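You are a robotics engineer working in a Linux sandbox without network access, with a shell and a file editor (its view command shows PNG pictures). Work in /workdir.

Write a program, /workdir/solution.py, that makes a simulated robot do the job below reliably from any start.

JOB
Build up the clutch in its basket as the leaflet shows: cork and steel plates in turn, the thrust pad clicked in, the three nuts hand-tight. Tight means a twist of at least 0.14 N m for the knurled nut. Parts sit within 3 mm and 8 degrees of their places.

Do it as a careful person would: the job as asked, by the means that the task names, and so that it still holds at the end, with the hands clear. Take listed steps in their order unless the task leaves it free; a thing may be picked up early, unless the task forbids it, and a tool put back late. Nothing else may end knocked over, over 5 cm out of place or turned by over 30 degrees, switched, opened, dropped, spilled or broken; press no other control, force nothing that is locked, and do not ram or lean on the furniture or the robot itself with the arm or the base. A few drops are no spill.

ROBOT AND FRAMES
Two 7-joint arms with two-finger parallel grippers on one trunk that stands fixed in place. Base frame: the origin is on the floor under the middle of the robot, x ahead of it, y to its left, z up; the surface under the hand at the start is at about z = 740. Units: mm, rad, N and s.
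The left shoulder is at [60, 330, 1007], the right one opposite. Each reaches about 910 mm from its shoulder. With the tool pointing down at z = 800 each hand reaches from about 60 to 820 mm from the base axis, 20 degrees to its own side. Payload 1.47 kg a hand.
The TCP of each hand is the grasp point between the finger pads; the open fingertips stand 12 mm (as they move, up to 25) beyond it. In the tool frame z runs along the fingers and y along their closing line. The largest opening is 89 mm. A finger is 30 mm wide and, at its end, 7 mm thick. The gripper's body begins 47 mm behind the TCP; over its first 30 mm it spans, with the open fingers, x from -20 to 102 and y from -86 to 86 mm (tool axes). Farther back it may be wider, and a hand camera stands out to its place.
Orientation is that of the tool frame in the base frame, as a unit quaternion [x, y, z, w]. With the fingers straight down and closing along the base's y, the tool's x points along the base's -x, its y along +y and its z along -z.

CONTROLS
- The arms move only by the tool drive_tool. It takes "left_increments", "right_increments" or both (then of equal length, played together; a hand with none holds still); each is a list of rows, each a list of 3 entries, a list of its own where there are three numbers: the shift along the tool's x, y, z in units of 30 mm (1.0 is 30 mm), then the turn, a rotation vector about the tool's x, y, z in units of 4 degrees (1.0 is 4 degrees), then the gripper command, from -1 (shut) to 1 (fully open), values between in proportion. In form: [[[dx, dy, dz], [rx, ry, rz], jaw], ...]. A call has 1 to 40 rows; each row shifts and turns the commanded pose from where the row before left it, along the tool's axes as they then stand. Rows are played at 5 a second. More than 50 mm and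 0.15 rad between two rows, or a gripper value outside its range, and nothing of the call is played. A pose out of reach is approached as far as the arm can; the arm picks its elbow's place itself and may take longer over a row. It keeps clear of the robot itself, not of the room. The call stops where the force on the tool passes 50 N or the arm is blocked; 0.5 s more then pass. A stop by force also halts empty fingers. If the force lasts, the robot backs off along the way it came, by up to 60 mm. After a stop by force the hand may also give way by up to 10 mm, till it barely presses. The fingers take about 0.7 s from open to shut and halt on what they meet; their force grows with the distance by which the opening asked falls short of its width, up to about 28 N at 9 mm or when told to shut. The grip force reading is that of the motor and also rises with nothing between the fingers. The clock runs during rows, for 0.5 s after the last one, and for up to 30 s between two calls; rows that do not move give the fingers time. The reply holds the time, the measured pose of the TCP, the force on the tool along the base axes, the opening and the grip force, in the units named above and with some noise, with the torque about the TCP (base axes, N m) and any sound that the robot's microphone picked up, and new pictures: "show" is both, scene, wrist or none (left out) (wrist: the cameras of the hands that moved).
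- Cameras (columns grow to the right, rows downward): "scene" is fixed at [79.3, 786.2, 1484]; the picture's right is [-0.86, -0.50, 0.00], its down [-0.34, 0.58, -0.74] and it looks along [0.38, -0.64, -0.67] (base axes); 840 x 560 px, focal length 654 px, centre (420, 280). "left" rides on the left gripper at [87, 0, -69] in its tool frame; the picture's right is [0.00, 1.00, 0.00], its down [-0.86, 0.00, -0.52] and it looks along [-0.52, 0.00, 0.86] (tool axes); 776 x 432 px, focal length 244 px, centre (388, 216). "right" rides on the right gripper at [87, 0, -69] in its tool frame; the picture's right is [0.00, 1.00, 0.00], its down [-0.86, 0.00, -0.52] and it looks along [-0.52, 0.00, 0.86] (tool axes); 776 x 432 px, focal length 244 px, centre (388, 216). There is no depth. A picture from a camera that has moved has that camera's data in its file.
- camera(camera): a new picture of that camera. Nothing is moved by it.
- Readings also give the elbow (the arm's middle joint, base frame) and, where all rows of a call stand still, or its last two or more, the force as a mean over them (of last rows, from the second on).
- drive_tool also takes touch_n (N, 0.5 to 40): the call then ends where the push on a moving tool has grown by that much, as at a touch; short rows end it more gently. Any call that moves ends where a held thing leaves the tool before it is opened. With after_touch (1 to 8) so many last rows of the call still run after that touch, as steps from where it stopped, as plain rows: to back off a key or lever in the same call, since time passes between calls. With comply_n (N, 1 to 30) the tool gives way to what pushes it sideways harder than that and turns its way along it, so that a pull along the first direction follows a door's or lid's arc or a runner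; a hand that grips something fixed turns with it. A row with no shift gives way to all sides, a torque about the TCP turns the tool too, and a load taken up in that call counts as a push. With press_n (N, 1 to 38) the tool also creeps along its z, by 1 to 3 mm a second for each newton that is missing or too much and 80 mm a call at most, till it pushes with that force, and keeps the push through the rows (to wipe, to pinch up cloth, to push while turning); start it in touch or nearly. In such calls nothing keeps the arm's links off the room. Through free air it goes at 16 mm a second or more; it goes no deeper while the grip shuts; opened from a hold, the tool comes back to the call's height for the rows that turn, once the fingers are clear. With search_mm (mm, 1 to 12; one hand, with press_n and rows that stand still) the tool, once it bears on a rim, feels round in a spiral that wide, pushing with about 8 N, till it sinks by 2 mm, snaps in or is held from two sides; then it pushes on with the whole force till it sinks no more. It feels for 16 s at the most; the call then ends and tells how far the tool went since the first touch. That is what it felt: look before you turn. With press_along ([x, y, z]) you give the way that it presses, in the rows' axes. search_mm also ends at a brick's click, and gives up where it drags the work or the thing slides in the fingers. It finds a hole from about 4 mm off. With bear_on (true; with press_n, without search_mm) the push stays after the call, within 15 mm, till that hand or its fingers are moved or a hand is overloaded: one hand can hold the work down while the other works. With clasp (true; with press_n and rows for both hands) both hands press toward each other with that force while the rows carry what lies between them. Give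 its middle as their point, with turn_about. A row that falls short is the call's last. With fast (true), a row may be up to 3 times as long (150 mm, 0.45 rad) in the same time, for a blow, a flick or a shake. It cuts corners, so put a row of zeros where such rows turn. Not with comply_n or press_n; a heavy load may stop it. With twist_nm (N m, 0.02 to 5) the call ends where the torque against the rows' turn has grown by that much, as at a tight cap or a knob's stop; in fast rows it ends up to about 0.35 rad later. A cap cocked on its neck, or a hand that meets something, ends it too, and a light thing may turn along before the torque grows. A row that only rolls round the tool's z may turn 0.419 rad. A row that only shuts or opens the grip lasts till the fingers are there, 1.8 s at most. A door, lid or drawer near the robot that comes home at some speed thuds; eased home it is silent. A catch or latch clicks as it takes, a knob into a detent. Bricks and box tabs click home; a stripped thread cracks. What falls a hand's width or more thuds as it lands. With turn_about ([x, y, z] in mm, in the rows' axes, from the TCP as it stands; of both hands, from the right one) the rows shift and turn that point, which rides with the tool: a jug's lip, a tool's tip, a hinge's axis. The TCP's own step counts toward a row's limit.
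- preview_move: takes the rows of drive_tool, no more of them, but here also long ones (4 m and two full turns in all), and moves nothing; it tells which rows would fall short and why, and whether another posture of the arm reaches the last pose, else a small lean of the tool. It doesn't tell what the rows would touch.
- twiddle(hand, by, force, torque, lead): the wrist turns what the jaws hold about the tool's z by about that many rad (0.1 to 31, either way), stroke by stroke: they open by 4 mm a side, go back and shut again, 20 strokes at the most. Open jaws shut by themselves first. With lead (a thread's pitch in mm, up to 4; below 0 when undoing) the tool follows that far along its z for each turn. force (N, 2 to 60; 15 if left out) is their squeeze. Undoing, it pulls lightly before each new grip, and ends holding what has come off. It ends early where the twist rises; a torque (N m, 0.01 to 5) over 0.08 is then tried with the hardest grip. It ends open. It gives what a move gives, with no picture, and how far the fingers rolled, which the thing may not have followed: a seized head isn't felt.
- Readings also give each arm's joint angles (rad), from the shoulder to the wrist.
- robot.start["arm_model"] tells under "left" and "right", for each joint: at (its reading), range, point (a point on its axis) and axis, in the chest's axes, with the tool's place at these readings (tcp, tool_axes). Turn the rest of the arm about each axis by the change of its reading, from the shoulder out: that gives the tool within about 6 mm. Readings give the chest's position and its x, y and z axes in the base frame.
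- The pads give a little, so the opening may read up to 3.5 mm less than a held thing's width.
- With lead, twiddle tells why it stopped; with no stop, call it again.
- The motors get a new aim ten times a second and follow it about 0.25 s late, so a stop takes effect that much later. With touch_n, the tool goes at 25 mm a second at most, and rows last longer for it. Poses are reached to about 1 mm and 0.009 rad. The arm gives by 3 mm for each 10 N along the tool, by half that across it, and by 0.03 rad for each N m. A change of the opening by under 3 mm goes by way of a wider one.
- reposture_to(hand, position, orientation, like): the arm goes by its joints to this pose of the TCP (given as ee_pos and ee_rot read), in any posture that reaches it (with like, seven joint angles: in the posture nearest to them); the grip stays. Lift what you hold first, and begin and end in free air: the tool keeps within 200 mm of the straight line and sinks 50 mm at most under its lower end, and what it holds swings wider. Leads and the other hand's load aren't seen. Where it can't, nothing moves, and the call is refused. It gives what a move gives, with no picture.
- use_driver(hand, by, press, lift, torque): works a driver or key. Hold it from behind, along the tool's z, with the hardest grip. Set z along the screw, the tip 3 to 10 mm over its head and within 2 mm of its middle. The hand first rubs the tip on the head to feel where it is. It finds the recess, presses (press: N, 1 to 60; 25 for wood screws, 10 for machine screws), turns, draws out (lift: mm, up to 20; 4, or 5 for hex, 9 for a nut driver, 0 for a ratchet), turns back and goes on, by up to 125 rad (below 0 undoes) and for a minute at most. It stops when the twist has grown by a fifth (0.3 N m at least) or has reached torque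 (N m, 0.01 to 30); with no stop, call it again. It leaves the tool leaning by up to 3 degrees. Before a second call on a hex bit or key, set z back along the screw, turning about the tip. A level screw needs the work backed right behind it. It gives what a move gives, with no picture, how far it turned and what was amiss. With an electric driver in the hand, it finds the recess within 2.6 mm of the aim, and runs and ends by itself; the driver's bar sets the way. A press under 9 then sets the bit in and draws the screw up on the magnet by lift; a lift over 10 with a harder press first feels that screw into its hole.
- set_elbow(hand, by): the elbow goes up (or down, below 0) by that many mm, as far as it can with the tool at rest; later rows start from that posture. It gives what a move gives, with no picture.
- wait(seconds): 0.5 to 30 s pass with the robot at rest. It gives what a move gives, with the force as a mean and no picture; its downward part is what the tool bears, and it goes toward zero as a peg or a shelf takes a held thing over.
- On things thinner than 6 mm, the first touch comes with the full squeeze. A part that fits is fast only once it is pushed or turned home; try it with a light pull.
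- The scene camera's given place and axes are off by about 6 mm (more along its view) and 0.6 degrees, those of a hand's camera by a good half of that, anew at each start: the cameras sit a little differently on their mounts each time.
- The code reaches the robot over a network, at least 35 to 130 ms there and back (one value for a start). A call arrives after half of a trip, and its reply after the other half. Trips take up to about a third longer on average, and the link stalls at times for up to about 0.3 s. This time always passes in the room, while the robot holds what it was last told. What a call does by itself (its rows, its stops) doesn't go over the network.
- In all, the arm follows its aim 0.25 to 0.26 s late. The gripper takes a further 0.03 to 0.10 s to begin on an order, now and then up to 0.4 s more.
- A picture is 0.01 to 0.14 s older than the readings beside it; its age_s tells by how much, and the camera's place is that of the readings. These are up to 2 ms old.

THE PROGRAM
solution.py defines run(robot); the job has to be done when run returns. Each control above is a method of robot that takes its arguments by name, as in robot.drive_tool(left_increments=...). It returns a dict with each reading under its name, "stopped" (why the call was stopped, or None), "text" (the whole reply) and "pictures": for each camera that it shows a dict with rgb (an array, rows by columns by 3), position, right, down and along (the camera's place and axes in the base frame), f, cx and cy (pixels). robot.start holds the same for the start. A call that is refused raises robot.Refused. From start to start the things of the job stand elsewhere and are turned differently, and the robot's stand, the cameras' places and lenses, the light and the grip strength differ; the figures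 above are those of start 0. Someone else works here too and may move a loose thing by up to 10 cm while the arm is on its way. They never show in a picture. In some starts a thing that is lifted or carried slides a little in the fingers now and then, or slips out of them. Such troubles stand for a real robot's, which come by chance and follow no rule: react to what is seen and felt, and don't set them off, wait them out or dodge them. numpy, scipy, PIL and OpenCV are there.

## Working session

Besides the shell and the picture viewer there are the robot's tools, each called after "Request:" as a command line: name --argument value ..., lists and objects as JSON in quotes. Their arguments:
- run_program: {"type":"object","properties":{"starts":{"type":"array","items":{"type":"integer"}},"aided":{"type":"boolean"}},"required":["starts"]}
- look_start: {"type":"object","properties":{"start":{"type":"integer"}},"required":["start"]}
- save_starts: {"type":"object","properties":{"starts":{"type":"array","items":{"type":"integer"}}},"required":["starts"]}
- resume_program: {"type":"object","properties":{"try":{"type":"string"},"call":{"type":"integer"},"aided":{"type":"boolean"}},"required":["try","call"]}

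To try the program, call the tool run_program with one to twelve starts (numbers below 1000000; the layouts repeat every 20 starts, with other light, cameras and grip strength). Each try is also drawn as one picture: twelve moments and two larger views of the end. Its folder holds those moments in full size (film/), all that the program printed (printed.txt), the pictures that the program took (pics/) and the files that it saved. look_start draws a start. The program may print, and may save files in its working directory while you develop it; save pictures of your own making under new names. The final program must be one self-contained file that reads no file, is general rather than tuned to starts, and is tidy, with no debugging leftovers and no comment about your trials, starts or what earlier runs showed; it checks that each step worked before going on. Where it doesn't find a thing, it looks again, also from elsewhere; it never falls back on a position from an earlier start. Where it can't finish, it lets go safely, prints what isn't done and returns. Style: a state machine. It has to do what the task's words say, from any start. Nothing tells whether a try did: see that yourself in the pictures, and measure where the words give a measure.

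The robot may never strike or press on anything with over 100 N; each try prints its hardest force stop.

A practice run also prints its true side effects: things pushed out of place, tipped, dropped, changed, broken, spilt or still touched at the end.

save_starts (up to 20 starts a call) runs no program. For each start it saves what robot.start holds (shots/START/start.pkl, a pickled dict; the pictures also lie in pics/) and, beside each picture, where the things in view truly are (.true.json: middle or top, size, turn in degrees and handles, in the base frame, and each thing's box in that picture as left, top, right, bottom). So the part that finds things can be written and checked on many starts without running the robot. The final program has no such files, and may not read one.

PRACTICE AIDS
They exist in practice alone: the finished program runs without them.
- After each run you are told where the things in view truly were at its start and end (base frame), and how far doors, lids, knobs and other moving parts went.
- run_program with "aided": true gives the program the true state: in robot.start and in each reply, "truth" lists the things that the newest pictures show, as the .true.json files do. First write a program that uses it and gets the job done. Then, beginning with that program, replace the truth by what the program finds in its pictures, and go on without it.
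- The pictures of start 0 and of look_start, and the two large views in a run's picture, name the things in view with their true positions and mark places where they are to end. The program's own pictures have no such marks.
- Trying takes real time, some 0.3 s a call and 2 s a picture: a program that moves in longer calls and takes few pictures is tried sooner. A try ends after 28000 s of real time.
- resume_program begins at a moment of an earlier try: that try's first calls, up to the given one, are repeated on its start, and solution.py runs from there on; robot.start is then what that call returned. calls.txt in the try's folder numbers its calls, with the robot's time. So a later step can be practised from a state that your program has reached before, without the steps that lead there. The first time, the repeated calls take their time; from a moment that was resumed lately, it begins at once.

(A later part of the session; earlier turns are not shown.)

```bash
cd /workdir && ls && cat dev/xlib.py && cat dev/xvis.py && ls runs
```

```text
dev
pics
runs
shots
solution.py
start0
tab.py
tab.txt
v
import numpy as np, cv2, pickle, math, time
from scipy.spatial.transform import Rotation as Rot
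DOWN=np.array([[-1.,0,0],[0,1,0],[0,0,-1]])
def Rz(a): return Rot.from_euler('z',a,degrees=True).as_matrix()
def Ry(a): return Rot.from_euler('y',a,degrees=True).as_matrix()
def Rx(a): return Rot.from_euler('x',a,degrees=True).as_matrix()
def down(yaw=0,pitch=0): return Rz(yaw)@Ry(-pitch)@DOWN
CAMP=np.array([87.,0,-69]); CAMA=np.array([-0.517,0,0.856])
def jaw_of(w): return float(np.clip(w/89*2-1,-1,1))
class Arm:
    def __init__(s,robot,hand):
        s.r=robot; s.h=hand; s.upd(robot.start); s.jaw=jaw_of(s.w); s.n=0
    def upd(s,o):
        s.o=o; h=s.h
        if h+'_ee_pos' in o:
            s.p=np.array(o[h+'_ee_pos'],float); s.R=Rot.from_quat(o[h+'_ee_rot']).as_matrix()
            s.f=np.array(o[h+'_wrist_force']); s.w=o[h+'_gripper_width']; s.tq=np.array(o[h+'_ft_torque']); s.g=o[h+'_grip_force']; s.q=o[h+'_joint angles']
        return o
    def rows(s,p,R,step=40,astep=8,jaw=None,p0=None,R0=None):
        p0=s.p if p0 is None else p0; R0=s.R if R0 is None else R0
        rv=Rot.from_matrix(R0.T@R).as_rotvec(); d=np.asarray(p,float)-p0
        n=max(1,int(math.ceil(max(np.linalg.norm(d)/step,np.degrees(np.linalg.norm(rv))/astep))))
        out=[]
        for i in range(n):
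            Ri=R0@Rot.from_rotvec(rv*i/n).as_matrix()
            out.append([list(map(float,Ri.T@d/n/30)),list(map(float,np.degrees(rv/n)/4)),s.jaw if jaw is None else jaw])
        return out
    def drive(s,rows,**k):
        s.jaw=rows[-1][2]
        return s.upd(s.r.drive_tool(**{s.h+'_increments':rows},**k))
    def go(s,p,R=None,step=40,astep=8,w=None,**k):
        R=s.R if R is None else R
        if w is not None: s.jaw=jaw_of(w)
        rows=s.rows(p,R,step,astep)
        while rows:
            o=s.drive(rows[:40],**k); rows=rows[40:]
            if o['stopped']: break
        return o
    def still(s,n=2,**k): return s.drive([[[0,0,0],[0,0,0],s.jaw]]*n,**k)
    def grip(s,w,n=1,**k):
        s.jaw=jaw_of(w); return s.still(n,**k)
    def pic(s,name=None):
        o=s.r.camera(camera=s.h); p=o['pictures'][s.h]
        if name:
            cv2.imwrite(name+'.png',p['rgb'][:,:,::-1]); pickle.dump(dict(p,tp=s.p,tR=s.R,truth=o.get('truth')),open(name+'.pkl','wb'))
        return p
    def look(s,target,dist,R,name=None):
        p=np.asarray(target,float)-R@(CAMP+CAMA*dist)
        o=s.go(p,R); s.say('look'); return s.pic(name)
    def say(s,t=''):
        e=Rot.from_matrix(s.R@DOWN.T).as_euler('ZYX',degrees=True)
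        print(t,s.h,'t',s.o.get('t'),'p',s.p.round(1),'ypr',e.round(2),'f',s.f,'tq',s.tq,'w',s.w,'g',s.g,s.o.get('stopped'))
class Kin:
    def __init__(s,start,hand):
        m=start['arm_model'][hand]; c=np.array(start['chest position'])
        s.at=np.array(m['at']); s.lim=np.array(m['range']); s.pt=np.array(m['point'])+c; s.ax=np.array(m['axis']); s.ax/=np.linalg.norm(s.ax,axis=1)[:,None]
        s.tcp=np.array(m['tcp'])+c; s.R=np.array(m['tool_axes']).T
    def fk(s,q):
        R=np.eye(3); t=np.zeros(3); P=[];A=[]
        for i in range(7):
            P.append(R@s.pt[i]+t); A.append(R@s.ax[i])
            Ri=Rot.from_rotvec(s.ax[i]*(q[i]-s.at[i])).as_matrix()
            t=R@(s.pt[i]-Ri@s.pt[i])+t; R=R@Ri
        return R@s.tcp+t,R@s.R,np.array(P),np.array(A)
    def ik(s,p,R,q0=None,q3=0.):
        sh=s.pt[0]; az=math.atan2(p[1]-sh[1],p[0]-sh[0])
        if q0 is None:
            q0=np.array([az*s.ax[0][2],0.3,q3,1.8,0,1.1,0.]); 
            _,R0,_,A=s.fk(q0); q0[6]=Rot.from_matrix(R@R0.T).as_rotvec()@A[6]
        q=np.array(q0,float); q[2]=q3; free=[0,1,3,4,5,6]
        for it in range(60):
            t,Rq,P,A=s.fk(q); e=np.r_[p-t,300*Rot.from_matrix(R@Rq.T).as_rotvec()]
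            if np.linalg.norm(e)<0.05: break
            J=np.vstack([np.cross(A,t-P).T,300*A.T])[:,free]
            d=np.linalg.solve(J.T@J+100*np.eye(6),J.T@e); q[free]+=d*min(1,0.4/np.abs(d).max())
        q[6]=(q[6]+np.pi)%(2*np.pi)-np.pi
        return q,np.linalg.norm(e)
def repo(A,p,R):
    if not hasattr(A,'k'): A.k=Kin(A.r.start,A.h)
    q,e=A.k.ik(np.array(p,float),R); t0=A.o['t']
    o=A.upd(A.r.reposture_to(hand=A.h,position=list(map(float,p)),orientation=list(map(float,Rot.from_matrix(R).as_quat())),like=list(map(float,q))))
    print('repo',A.h,np.round(p),'want',q.round(2),round(e,2),'got',A.q,'err',(A.p-p).round(1),np.degrees(Rot.from_matrix(A.R@R.T).as_rotvec()).round(2),'dt',round(o['t']-t0,1),o['stopped'])
    return o
def tip(w): return math.sqrt(55**2-(w/2-9)**2)-29.8
class Hand(Arm):
    def __init__(s,robot,hand):
        super().__init__(robot,hand); s.cp=s.p.copy(); s.cR=s.R.copy(); s.k=Kin(robot.start,hand)
    def sync(s): s.cp=s.p.copy(); s.cR=s.R.copy()
    def mv(s,p,R=None,step=40,astep=8,w=None,**k):
        R=s.cR if R is None else R; p=np.array(p,float)
        if w is not None: s.jaw=jaw_of(w)
        rows=s.rows(p,R,step,astep,p0=s.cp,R0=s.cR); p0=s.cp
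        while rows:
            o=s.drive(rows[:40],**k); rows=rows[40:]
            if o['stopped']: break
        if o['stopped'] and 'row\'s line' in o['stopped']:
            d=(p-p0)/np.linalg.norm(p-p0); s.cp=p0+d*((s.p-p0)@d)
        elif o['stopped'] or np.linalg.norm(s.p-p)>2.5 or 'press_n' in k: s.sync()
        else: s.cp=p; s.cR=R
        return o
    def fine(s,p,R=None,tol=0.45,n=5,**k):
        R=s.cR if R is None else R; p=np.array(p,float); s.mv(p,R,**k)
        for i in range(n):
            e=s.p-p
            if np.hypot(*e[:2])<tol and abs(e[2])<0.7: break
            s.cp=s.cp+e*(0.6 if np.linalg.norm(e)<1.5 else 0.9); s.mv(p,R)
    def rp(s,p,R):
        repo(s,p,R); s.cp=np.array(p,float); s.cR=R
    def up(s,z,**k): return s.mv([s.cp[0],s.cp[1],z],**k)
    def snd(s):
        for l in s.o['text'].split('\n'):
            if not l.startswith(('left_','right_','chest','t:','left joints','right joints','hardest','stops so')): print('    |',l)
def U(a): return np.array([math.cos(math.radians(a)),math.sin(math.radians(a)),0])
def P(xy,z): return np.array([xy[0],xy[1],z],float)
class Logged:
    def __init__(s,r): s.r=r; s.start=r.start; s.Refused=r.Refused; s.n=0; s.f=open('log.txt','w')
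    def __getattr__(s,name):
        def call(**k):
            o=getattr(s.r,name)(**k); s.n+=1
            h='right' if ('right_increments' in k or 'right' in (k.get('hand'),k.get('camera'))) else 'left'
            kk={a:(len(b) if 'incr' in a else b) for a,b in k.items() if a not in('like','position','orientation')}
            line=f'{s.n} {name} {kk}'
            if h+'_ee_pos' in o and name!='camera':
                e=Rot.from_matrix(Rot.from_quat(o[h+'_ee_rot']).as_matrix()@DOWN.T).as_euler('ZYX',degrees=True).round(1)+0
                line+=f" t{o['t']} p{o[h+'_ee_pos']} ypr{e.tolist()} f{o[h+'_wrist_force']} w{o[h+'_gripper_width']} g{o[h+'_grip_force']}"
            ex=[l for l in o['text'].split('\n') if not l.startswith(('left_','right_','chest','t:','left joints','right joints','hardest','stops so'))]
            s.f.write(line.replace("'",'').replace('_increments','').replace('drive_tool','drv')+(' | '+' | '.join(ex) if name!='camera' and ex else '')+'\n'); s.f.flush()
            return o
        return call
import numpy as np, cv2, pickle
from scipy.spatial.transform import Rotation as Rot
from scipy.optimize import least_squares
class View:
    def __init__(s,p,d=None):
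        s.raw=p; s.rgb=p['rgb']; s.p0=np.array(p['position'],float); s.R0=np.array([p['right'],p['down'],p['along']],float).T
        u,_,vt=np.linalg.svd(s.R0); s.R0=u@vt
        s.f0=p['f']; s.c0=np.array([p['cx'],p['cy']],float); s.set(np.zeros(10) if d is None else d)
        s.im=cv2.GaussianBlur(np.sqrt(s.rgb.astype(np.float32)*255),(0,0),0.6)
    def set(s,d):
        d=np.r_[d,np.zeros(10-len(d))]
        s.p=s.p0+s.R0@d[:3]; s.R=s.R0@Rot.from_rotvec(np.radians(d[3:6])).as_matrix(); s.f=s.f0+d[6]; s.k=d[7]*0.01; s.c=s.c0+d[8:10]-0.5
    def proj(s,X):
        c=(X-s.p)@s.R; n=c[...,:2]/c[...,2:]
        return n*(1+s.k*(n**2).sum(-1,keepdims=True))*s.f+s.c
    def ray(s,uv):
        n=(np.asarray(uv,float)-s.c)/s.f
        return np.concatenate([n,np.ones_like(n[...,:1])],-1)@s.R.T
    def onz(s,uv,z):
        d=s.ray(uv); return s.p+d*((z-s.p[2])/d[...,2:])
    def at(s,uv,im=None):
        uv=uv.astype(np.float32); sh=uv.shape[:-1]; im=s.im if im is None else im
        uv=uv.reshape(sh[0],-1,2)
        return cv2.remap(im,uv[...,0],uv[...,1],cv2.INTER_LINEAR,borderMode=cv2.BORDER_REPLICATE).reshape(*sh,-1)
    def edges(s,X,T,w):
        u=s.proj(X); t=s.proj(X+0.1*T)-u; t/=np.linalg.norm(t,axis=1)[:,None]; n=np.c_[t[:,1],-t[:,0]]
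        o=np.arange(-w-1,w+1.01,0.25); pr=s.at(u[:,None]+n[:,None]*o[None,:,None])
        g=np.linalg.norm(pr[:,4:]-pr[:,:-4],axis=2); oo=o[2:-2]
        k=np.argmax((g*np.exp(-(oo/(1.2*w))**2))[:,1:-1],1)+1; i=np.arange(len(k))
        for _ in range(3):
            k=np.clip(k+(g[i,k+1]>g[i,k])*1-((g[i,k-1]>g[i,k])&(g[i,k-1]>g[i,k+1]))*1,1,len(oo)-2)
        a,b,c=g[i,k-1],g[i,k],g[i,k+1]
        off=oo[k]+0.25*np.clip(0.5*(a-c)/np.minimum(a-2*b+c,-1e-6),-1,1)
        return u+n*off[:,None],n,b
    def ortho(s,c,z,half,ppm=8,yaw=0):
        g=np.arange(-half,half,1/ppm)+0.5/ppm; a,b=np.meshgrid(g,-g); ca,sa=np.cos(np.radians(yaw)),np.sin(np.radians(yaw))
        X=np.stack([c[0]+ca*a-sa*b,c[1]+sa*a+ca*b,np.full_like(a,z)],-1); u=s.proj(X).astype(np.float32)
        return cv2.remap(s.rgb[:,:,::-1],u[...,0],u[...,1],cv2.INTER_CUBIC)
def arc(r,z,a0=0,a1=360,c=(0,0),ds=1.5):
    n=max(2,int(abs(a1-a0)*np.pi/180*r/ds)); a=np.radians(a0+(a1-a0)*(np.arange(n)+.5)/n)
    return np.c_[c[0]+r*np.cos(a),c[1]+r*np.sin(a),np.full(n,z),-np.sin(a),np.cos(a),np.zeros(n)]
def seg(a,b,ds=1.0,n=None):
    a=np.array(a,float); b=np.array(b,float); L=np.linalg.norm(b-a); n=n or max(1,int(L/ds)); t=(np.arange(n)+.5)/n
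    return np.c_[a+(b-a)*t[:,None],np.tile((b-a)/L,(n,1))]
def arcn(r,z,a0,a1,n,c=(0,0)):
    a=np.radians(a0+(a1-a0)*(np.arange(n)+.5)/n)
    return np.c_[c[0]+r*np.cos(a),c[1]+r*np.sin(a),np.full(n,z),-np.sin(a),np.cos(a),np.zeros(n)]
def rz(a): return Rot.from_euler('z',a,degrees=True).as_matrix()
def rep(m,k): return np.vstack([np.c_[m[:,:3]@rz(360*i/k).T,m[:,3:]@rz(360*i/k).T] for i in range(k)])
def place(m,p,yaw): R=rz(yaw); return m[:,:3]@R.T+np.array(p),m[:,3:]@R.T
def load(f,d=None): return View(pickle.load(open(f,'rb')),d)
def draw(v,X,c,half=100,sc=4,col=(0,255,0)):
    u0=v.proj(np.array(c,float)); M=np.array([[sc,0,half*sc-sc*u0[0]],[0,sc,half*sc-sc*u0[1]]])
    im=cv2.warpAffine(v.rgb[:,:,::-1],M,(2*half*sc,2*half*sc),flags=cv2.INTER_CUBIC)
    for u in v.proj(X):
        q=(u-u0)*sc+half*sc; cv2.circle(im,(int(q[0]*16),int(q[1]*16)),10,col,-1,cv2.LINE_AA,4)
    return im
def plane(v,o,ex,ey,xr,yr,ppm=8,grid=10,gamma=0.7):
    gx=np.arange(xr[0],xr[1],1/ppm)+.5/ppm; gy=np.arange(yr[1],yr[0],-1/ppm)-.5/ppm; a,b=np.meshgrid(gx,gy)
    X=np.array(o,float)+a[...,None]*np.array(ex,float)+b[...,None]*np.array(ey,float); u=v.proj(X).astype(np.float32)
    im=cv2.remap(v.rgb[:,:,::-1],u[...,0],u[...,1],cv2.INTER_CUBIC); im=(255*(im/255.)**gamma).astype(np.uint8)
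    for x in range(int(np.ceil(xr[0]/grid))*grid,int(xr[1])+1,grid):
        for y in range(int(np.ceil(yr[0]/grid))*grid,int(yr[1])+1,grid):
            cv2.drawMarker(im,(int((x-xr[0])*ppm),int((yr[1]-y)*ppm)),(0,255,0),cv2.MARKER_CROSS,5,1)
        cv2.putText(im,str(x),(int((x-xr[0])*ppm)-8,im.shape[0]-3),0,0.35,(0,255,255),1)
    for y in range(int(np.ceil(yr[0]/grid))*grid,int(yr[1])+1,grid): cv2.putText(im,str(y),(0,int((yr[1]-y)*ppm)+4),0,0.35,(0,255,255),1)
    return im
def side(v,c,xr,yr,ppm=8,**k):
    d=np.array(c[:2])-v.p[:2]; d/=np.linalg.norm(d)
    return plane(v,c,[d[1],-d[0],0],[0,0,1],xr,yr,ppm,**k)
def mont(ims,cols,f):
    H=max(i.shape[0] for i in ims); W=max(i.shape[1] for i in ims)
    ims=[cv2.copyMakeBorder(i,0,H-i.shape[0]+2,0,W-i.shape[1]+2,0) for i in ims]
    while len(ims)%cols: ims.append(np.zeros_like(ims[0]))
    cv2.imwrite(f,np.vstack([np.hstack(ims[i:i+cols]) for i in range(0,len(ims),cols)]))
np.set_printoptions(suppress=True,linewidth=200)
002_start1
003_start0
004_start0
006_start0
007_start0
008_start0
009_start0
010_start0
```

```bash
cd /workdir && cat dev/x5.py && cat dev/cal1.py && cat tab.py && cat tab.txt | head -80
```

```text
def run(robot):
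    robot=Logged(robot)
    L=Hand(robot,'left'); R=Hand(robot,'right')
    B=np.array([549.4,69.5,0])
    R.rp(R.p,down(-25)); R.rp([330,-330,1000],down(-25))
    # washer
    W=np.array([607.4,169.5,0]); L.rp(P(W,900),down(90)); L.mv(P(W,830),w=54); L.pic('w_pre')
    L.fine(P(W,759.3+tip(42))); L.grip(0); L.say('washer grip'); L.snd()
    L.up(870); L.pic('w_held'); L.mv(P(B,870),down(60)); L.fine(P(B,845)); L.pic('w_hover')
    L.mv(P(B,805),step=4,touch_n=4); L.say('washer down'); L.snd(); L.pic('w_down')
    L.grip(50); L.snd(); L.up(880); L.pic('w_done')
    # hub
    H=np.array([397.4,69.5,0]); L.mv(P(H,880),down(50),w=82); L.pic('h_pre')
    L.fine(P(H,752+11+tip(68))); L.grip(0); L.say('hub grip'); L.snd()
    L.up(870); L.pic('h_held'); L.mv(P(B,870),down(30)); L.fine(P(B,852)); L.pic('h_hover')
    L.mv(P(B,812),step=3,touch_n=6); L.say('hub down'); L.snd(); L.pic('h_down')
    L.grip(76); L.snd(); L.up(890); L.pic('h_done')
    def plate(name,C,phi,mid,w,psi_b,phi_b):
        C=np.array([C[0]-.6,C[1]-.5,0]); g=C+mid*U(phi)
        L.mv(P(g,890),down(phi-90),w=w+12); L.up(830); L.pic(name+'_pre')
        L.fine(P(g,757.5+tip(w))); L.grip(0); L.say(name+' grip'); L.snd()
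        L.up(830); L.pic(name+'_held0'); L.up(890); g=B+mid*U(phi_b)
        L.mv(P(g,890),down(psi_b)); L.fine(P(g,880)); L.pic(name+'_hover')
        L.fine(P(g,816+tip(w)+3),step=8);  L.mv(P(g,816+tip(w)-6),step=1.5,touch_n=3); L.say(name+' down'); L.snd(); L.pic(name+'_down')
        L.grip(w+6,3); L.snd(); L.up(890); L.pic(name+'_done')




from xvis import *
V=[load(f'../runs/006_start0/cal{i}.pkl') for i in range(11)]
def model(x):
    ro,ri,rt,hw=x
    m=np.vstack([arcn(ro,0,12,48,20),arcn(ri,0,0,60,24),seg([rt,-hw+1,0],[rt,hw-1,0],n=8),seg([ro+1,-hw,0],[rt-1,-hw,0],n=3),seg([rt-1,hw,0],[ro+1,hw,0],n=3)])
    return rep(m,6)
x=np.r_[np.zeros(10),415,260,763,-60,49,35.5,55,7]
def pts(x): return place(model(x[14:]),x[10:13],x[13])
for it,(w,free) in enumerate([(8,6),(5,6),(3,6),(2,6),(1.5,6),(1.5,6),(1.5,7),(1.5,8),(1.5,10)]):
    X,T=pts(x); obs=[]
    for v in V:
        v.set(x[:10]); u,n,g=v.edges(X,T,w)
        # only edges whose side wall faces away from the camera, or seen from above
        N=np.cross(T,[0,0,1.]); r=np.linalg.norm(X[:,:2]-x[10:12],axis=1); N[r<40]*=-1
        d=v.p-X; d/=np.linalg.norm(d,axis=1)[:,None]
        ok=(g>6)&((N*d).sum(1)<0.05); obs.append((u,n,ok))
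    idx=list(range(free))+list(range(10,14))+(list(range(14,18)) if it>2 else [])
    def res(y):
        z=x.copy(); z[idx]=y; X,T=pts(z); r=[]
        for v,(u,n,ok) in zip(V,obs):
            v.set(z[:10]); r.append(((v.proj(X)-u)*n).sum(1)[ok])
        return np.concatenate(r)
    s=least_squares(res,x[idx],loss='soft_l1',f_scale=0.3); x[idx]=s.x
    print(x.round(2),np.median(np.abs(s.fun)).round(3),len(s.fun))
    if it==5: np.save('cal0.npy',x[:10]); xx=x.copy()
x=xx; X,T=pts(x)
for v in V:
    v.set(x[:10]); u,n,g=v.edges(X,T,1.5)
    N=np.cross(T,[0,0,1.]); r=np.linalg.norm(X[:,:2]-x[10:12],axis=1); N[r<40]*=-1
    d=v.p-X; d/=np.linalg.norm(d,axis=1)[:,None]; ok=(g>6)&((N*d).sum(1)<0.05)
    s=least_squares(lambda y:((v.proj(place(model(x[14:]),y[:3],y[3])[0])-u)*n).sum(1)[ok],x[10:14],loss='soft_l1',f_scale=0.3)
    print((s.x-x[10:14]).round(2),np.median(np.abs(s.fun)).round(3))
import json,pickle,glob
import sys
for s in map(int,sys.argv[1:]):
    things={}
    for c in ['scene','left','right']:
        d=json.load(open(f'shots/{s}/pics/000_{c}.true.json'))
        for t in d['things']:
            things[(t['name'],tuple(t['centre']))]=t
    st=pickle.load(open(f'shots/{s}/start.pkl','rb'))
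    print('==',s,st['left_ee_pos'],st['right_ee_pos'],st['pictures']['scene']['position'], st['pictures']['left']['f'])
    b=[t for t in things.values() if t['name']=='clutch basket'][0]
    for k in sorted(things):
        t=things[k]
        ex={a:v for a,v in t.items() if a not in('name','centre','size','yaw','tilt','foot_top_z','box')}
        print('   ',t['name'],t['centre'],'rel',[t['centre'][i]-b['centre'][i] for i in range(2)],t['size'],t['yaw'],t['tilt'],t['foot_top_z'],ex or '')
== 0 [435.1, 157.9, 1034.0] [403.8, -226.1, 1064.7] [  79.3  786.2 1484. ] 243.7
    clutch basket [550.0, 70.0, 784.0] rel [0.0, 0.0] [124.0, 124.0, 64.0] -90.0 0 [752.0, 816.0] 
    clutch hub [398.0, 70.0, 781.0] rel [-152.0, 0.0] [98.0, 98.0, 58.0] -70.0 0 [752.0, 810.0] 
    clutch spring [302.0, 162.0, 750.0] rel [-248.0, 92.0] [14.0, 14.0, 20.0] 92.0 0 [740.0, 760.0] 
    clutch spring [319.0, 208.0, 750.0] rel [-231.0, 138.0] [14.0, 14.0, 20.0] 61.0 0 [740.0, 760.0] 
    clutch spring [684.0, 306.0, 750.0] rel [134.0, 236.0] [14.0, 14.0, 20.0] -84.0 0 [740.0, 760.0] 
    cork plate [415.0, 260.0, 761.0] rel [-135.0, 190.0] [111.0, 103.0, 3.0] -60.0 0 [760.0, 763.0] 
    cork plate [415.0, 400.0, 761.0] rel [-135.0, 330.0] [111.0, 103.0, 3.0] -57.0 0 [760.0, 763.0] 
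    cork plate [565.0, 260.0, 761.0] rel [15.0, 190.0] [111.0, 103.0, 3.0] -63.0 0 [760.0, 763.0] 
    cork plate [565.0, 400.0, 761.0] rel [15.0, 330.0] [111.0, 103.0, 3.0] -61.0 0 [760.0, 763.0] 
    knurled nut [668.0, -25.0, 745.0] rel [118.0, -95.0] [19.0, 19.0, 11.0] 133.0 180 [740.0, 751.0] 
    pressure plate [352.0, -258.0, 761.0] rel [-198.0, -328.0] [98.0, 98.0, 18.0] 90.0 0 [752.0, 770.0] 
    steel plate [415.0, -120.0, 761.0] rel [-135.0, -190.0] [98.0, 98.0, 2.0] -78.0 0 [760.0, 762.0] 
    steel plate [565.0, -260.0, 761.0] rel [15.0, -330.0] [98.0, 98.0, 2.0] -40.0 0 [760.0, 762.0] 
    steel plate [565.0, -120.0, 761.0] rel [15.0, -190.0] [98.0, 98.0, 2.0] -107.0 0 [760.0, 762.0] 
    thrust pad [562.0, -18.0, 759.0] rel [12.0, -88.0] [16.0, 16.0, 15.0] -122.0 0 [752.0, 767.0] 
    thrust washer [608.0, 170.0, 762.0] rel [58.0, 100.0] [42.0, 42.0, 4.0] -90.0 0 [760.0, 764.0] 
== 1 [341.7, 191.3, 1112.9] [381.0, -90.7, 1083.3] [   1.7  926.4 1177.9] 243.7
    clutch basket [450.0, 120.0, 784.0] rel [0.0, 0.0] [124.0, 124.0, 64.0] -90.0 0 [752.0, 816.0] 
    clutch hub [245.0, 158.0, 781.0] rel [-205.0, 38.0] [98.0, 98.0, 58.0] -26.0 0 [752.0, 810.0] 
    clutch spring [205.0, 70.0, 750.0] rel [-245.0, -50.0] [14.0, 14.0, 20.0] 149.0 0 [740.0, 760.0] 
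    clutch spring [205.0, 422.0, 750.0] rel [-245.0, 302.0] [14.0, 14.0, 20.0] 179.0 0 [740.0, 760.0] 
    clutch spring [347.0, 64.0, 762.0] rel [-103.0, -56.0] [14.0, 14.0, 20.0] 53.0 0 [752.0, 772.0] 
    cork plate [315.0, 310.0, 761.0] rel [-135.0, 190.0] [111.0, 103.0, 3.0] -60.0 0 [760.0, 763.0] 
    cork plate [315.0, 450.0, 761.0] rel [-135.0, 330.0] [111.0, 103.0, 3.0] -57.0 0 [760.0, 763.0] 
    cork plate [465.0, 310.0, 761.0] rel [15.0, 190.0] [111.0, 103.0, 3.0] -63.0 0 [760.0, 763.0] 
    cork plate [465.0, 450.0, 761.0] rel [15.0, 330.0] [111.0, 103.0, 3.0] -61.0 0 [760.0, 763.0] 
    knurled nut [204.0, -28.0, 745.0] rel [-246.0, -148.0] [19.0, 19.0, 11.0] 141.0 0 [740.0, 751.0] 
    pressure plate [247.0, -271.0, 758.0] rel [-203.0, -391.0] [98.0, 98.0, 18.0] 69.0 10 [738.0, 777.0] 
    steel plate [315.0, -70.0, 761.0] rel [-135.0, -190.0] [98.0, 98.0, 2.0] -78.0 0 [760.0, 762.0] 
    steel plate [465.0, -210.0, 761.0] rel [15.0, -330.0] [98.0, 98.0, 2.0] -40.0 0 [760.0, 762.0] 
    steel plate [465.0, -70.0, 761.0] rel [15.0, -190.0] [98.0, 98.0, 2.0] -107.0 0 [760.0, 762.0] 
    thrust pad [574.0, 15.0, 747.0] rel [124.0, -105.0] [16.0, 16.0, 15.0] -129.0 180 [740.0, 755.0] 
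    thrust washer [508.0, 220.0, 762.0] rel [58.0, 100.0] [42.0, 42.0, 4.0] -90.0 0 [760.0, 764.0] 
== 2 [391.4, 246.9, 1110.8] [447.1, -119.1, 1005.2] [ 177.6   14.6 1804.5] 243.7
    clutch basket [550.0, 170.0, 784.0] rel [0.0, 0.0] [124.0, 124.0, 64.0] -90.0 0 [752.0, 816.0] 
    clutch hub [355.0, 159.0, 781.0] rel [-195.0, -11.0] [98.0, 98.0, 58.0] 13.0 0 [752.0, 810.0] 
    clutch spring [309.0, 5.0, 750.0] rel [-241.0, -165.0] [14.0, 14.0, 20.0] 136.0 0 [740.0, 760.0] 
    clutch spring [310.0, 46.0, 747.0] rel [-240.0, -124.0] [14.0, 14.0, 20.0] -89.0 90 [737.0, 757.0] 
    clutch spring [439.0, 132.0, 762.0] rel [-111.0, -38.0] [14.0, 14.0, 20.0] -32.0 0 [752.0, 772.0] 
    cork plate [415.0, 360.0, 761.0] rel [-135.0, 190.0] [111.0, 103.0, 3.0] -60.0 0 [760.0, 763.0] 
    cork plate [415.0, 500.0, 761.0] rel [-135.0, 330.0] [111.0, 103.0, 3.0] -57.0 0 [760.0, 763.0] 
    cork plate [565.0, 360.0, 761.0] rel [15.0, 190.0] [111.0, 103.0, 3.0] -63.0 0 [760.0, 763.0] 
    cork plate [565.0, 500.0, 761.0] rel [15.0, 330.0] [111.0, 103.0, 3.0] -61.0 0 [760.0, 763.0] 
    knurled nut [312.0, -129.0, 745.0] rel [-238.0, -299.0] [19.0, 19.0, 11.0] 44.0 0 [740.0, 751.0] 
    pressure plate [415.0, -202.0, 764.0] rel [-135.0, -372.0] [98.0, 98.0, 18.0] 0.0 0 [755.0, 773.0] 
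    steel plate [415.0, -20.0, 761.0] rel [-135.0, -190.0] [98.0, 98.0, 2.0] -78.0 0 [760.0, 762.0] 
    steel plate [565.0, -160.0, 761.0] rel [15.0, -330.0] [98.0, 98.0, 2.0] -40.0 0 [760.0, 762.0] 
    steel plate [565.0, -20.0, 761.0] rel [15.0, -190.0] [98.0, 98.0, 2.0] -107.0 0 [760.0, 762.0] 
    thrust pad [656.0, 248.0, 747.0] rel [106.0, 78.0] [16.0, 16.0, 15.0] 60.0 0 [740.0, 755.0] 
    thrust washer [608.0, 270.0, 762.0] rel [58.0, 100.0] [42.0, 42.0, 4.0] -90.0 0 [760.0, 764.0] 
== 3 [351.5, 172.8, 1100.3] [430.7, -169.5, 1067.0] [-148.4 -395.9 1623.6] 243.7
    clutch basket [500.0, 70.0, 784.0] rel [0.0, 0.0] [124.0, 124.0, 64.0] -90.0 0 [752.0, 816.0] 
    clutch hub [293.0, 61.0, 781.0] rel [-207.0, -9.0] [98.0, 98.0, 58.0] -108.0 0 [752.0, 810.0] 
    clutch spring [248.0, -59.0, 750.0] rel [-252.0, -129.0] [14.0, 14.0, 20.0] -81.0 0 [740.0, 760.0] 
    clutch spring [269.0, 412.0, 750.0] rel [-231.0, 342.0] [14.0, 14.0, 20.0] 115.0 0 [740.0, 760.0] 
    clutch spring [393.0, 47.0, 762.0] rel [-107.0, -23.0] [14.0, 14.0, 20.0] 113.0 0 [752.0, 772.0] 
    cork plate [365.0, 260.0, 761.0] rel [-135.0, 190.0] [111.0, 103.0, 3.0] -60.0 0 [760.0, 763.0] 
    cork plate [365.0, 400.0, 761.0] rel [-135.0, 330.0] [111.0, 103.0, 3.0] -57.0 0 [760.0, 763.0] 
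    cork plate [515.0, 260.0, 761.0] rel [15.0, 190.0] [111.0, 103.0, 3.0] -63.0 0 [760.0, 763.0] 
    cork plate [515.0, 400.0, 761.0] rel [15.0, 330.0] [111.0, 103.0, 3.0] -61.0 0 [760.0, 763.0] 
    knurled nut [272.0, -327.0, 745.0] rel [-228.0, -397.0] [19.0, 19.0, 11.0] 136.0 0 [740.0, 751.0] 
    pressure plate [365.0, -260.0, 769.0] rel [-135.0, -330.0] [98.0, 98.0, 18.0] -75.0 0 [760.0, 778.0] 
    steel plate [365.0, -120.0, 761.0] rel [-135.0, -190.0] [98.0, 98.0, 2.0] -78.0 0 [760.0, 762.0] 
    steel plate [515.0, -260.0, 761.0] rel [15.0, -330.0] [98.0, 98.0, 2.0] -40.0 0 [760.0, 762.0] 
    steel plate [515.0, -120.0, 761.0] rel [15.0, -190.0] [98.0, 98.0, 2.0] -107.0 0 [760.0, 762.0] 
    thrust pad [395.0, 80.0, 759.0] rel [-105.0, 10.0] [16.0, 16.0, 15.0] 159.0 0 [752.0, 767.0] 
    thrust washer [558.0, 170.0, 762.0] rel [58.0, 100.0] [42.0, 42.0, 4.0] -90.0 0 [760.0, 764.0] 
== 4 [428.3, 255.1, 1027.2] [382.8, -82.7, 1107.3] [  18.6   66.5 1799.9] 243.7
    clutch basket [550.0, 170.0, 784.0] rel [0.0, 0.0] [124.0, 124.0, 64.0] -90.0 0 [752.0, 816.0] 
    clutch hub [398.0, 170.0, 781.0] rel [-152.0, 0.0] [98.0, 98.0, 58.0] -70.0 0 [752.0, 810.0] 
    clutch spring [308.0, 36.0, 750.0] rel [-242.0, -134.0] [14.0, 14.0, 20.0] 15.0 0 [740.0, 760.0] 
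    clutch spring [308.0, 142.0, 750.0] rel [-242.0, -28.0] [14.0, 14.0, 20.0] -163.0 0 [740.0, 760.0] 
    clutch spring [313.0, 409.0, 750.0] rel [-237.0, 239.0] [14.0, 14.0, 20.0] -25.0 0 [740.0, 760.0] 
    cork plate [415.0, 360.0, 761.0] rel [-135.0, 190.0] [111.0, 103.0, 3.0] -60.0 0 [760.0, 763.0] 
    cork plate [415.0, 500.0, 761.0] rel [-135.0, 330.0] [111.0, 103.0, 3.0] -57.0 0 [760.0, 763.0] 
    cork plate [565.0, 360.0, 761.0] rel [15.0, 190.0] [111.0, 103.0, 3.0] -63.0 0 [760.0, 763.0] 
    cork plate [565.0, 500.0, 761.0] rel [15.0, 330.0] [111.0, 103.0, 3.0] -61.0 0 [760.0, 763.0] 
    knurled nut [663.0, 100.0, 745.0] rel [113.0, -70.0] [19.0, 19.0, 11.0] -103.0 180 [740.0, 751.0] 
    pressure plate [423.0, -200.0, 764.0] rel [-127.0, -370.0] [98.0, 98.0, 18.0] -3.0 0 [755.0, 773.0] 
```

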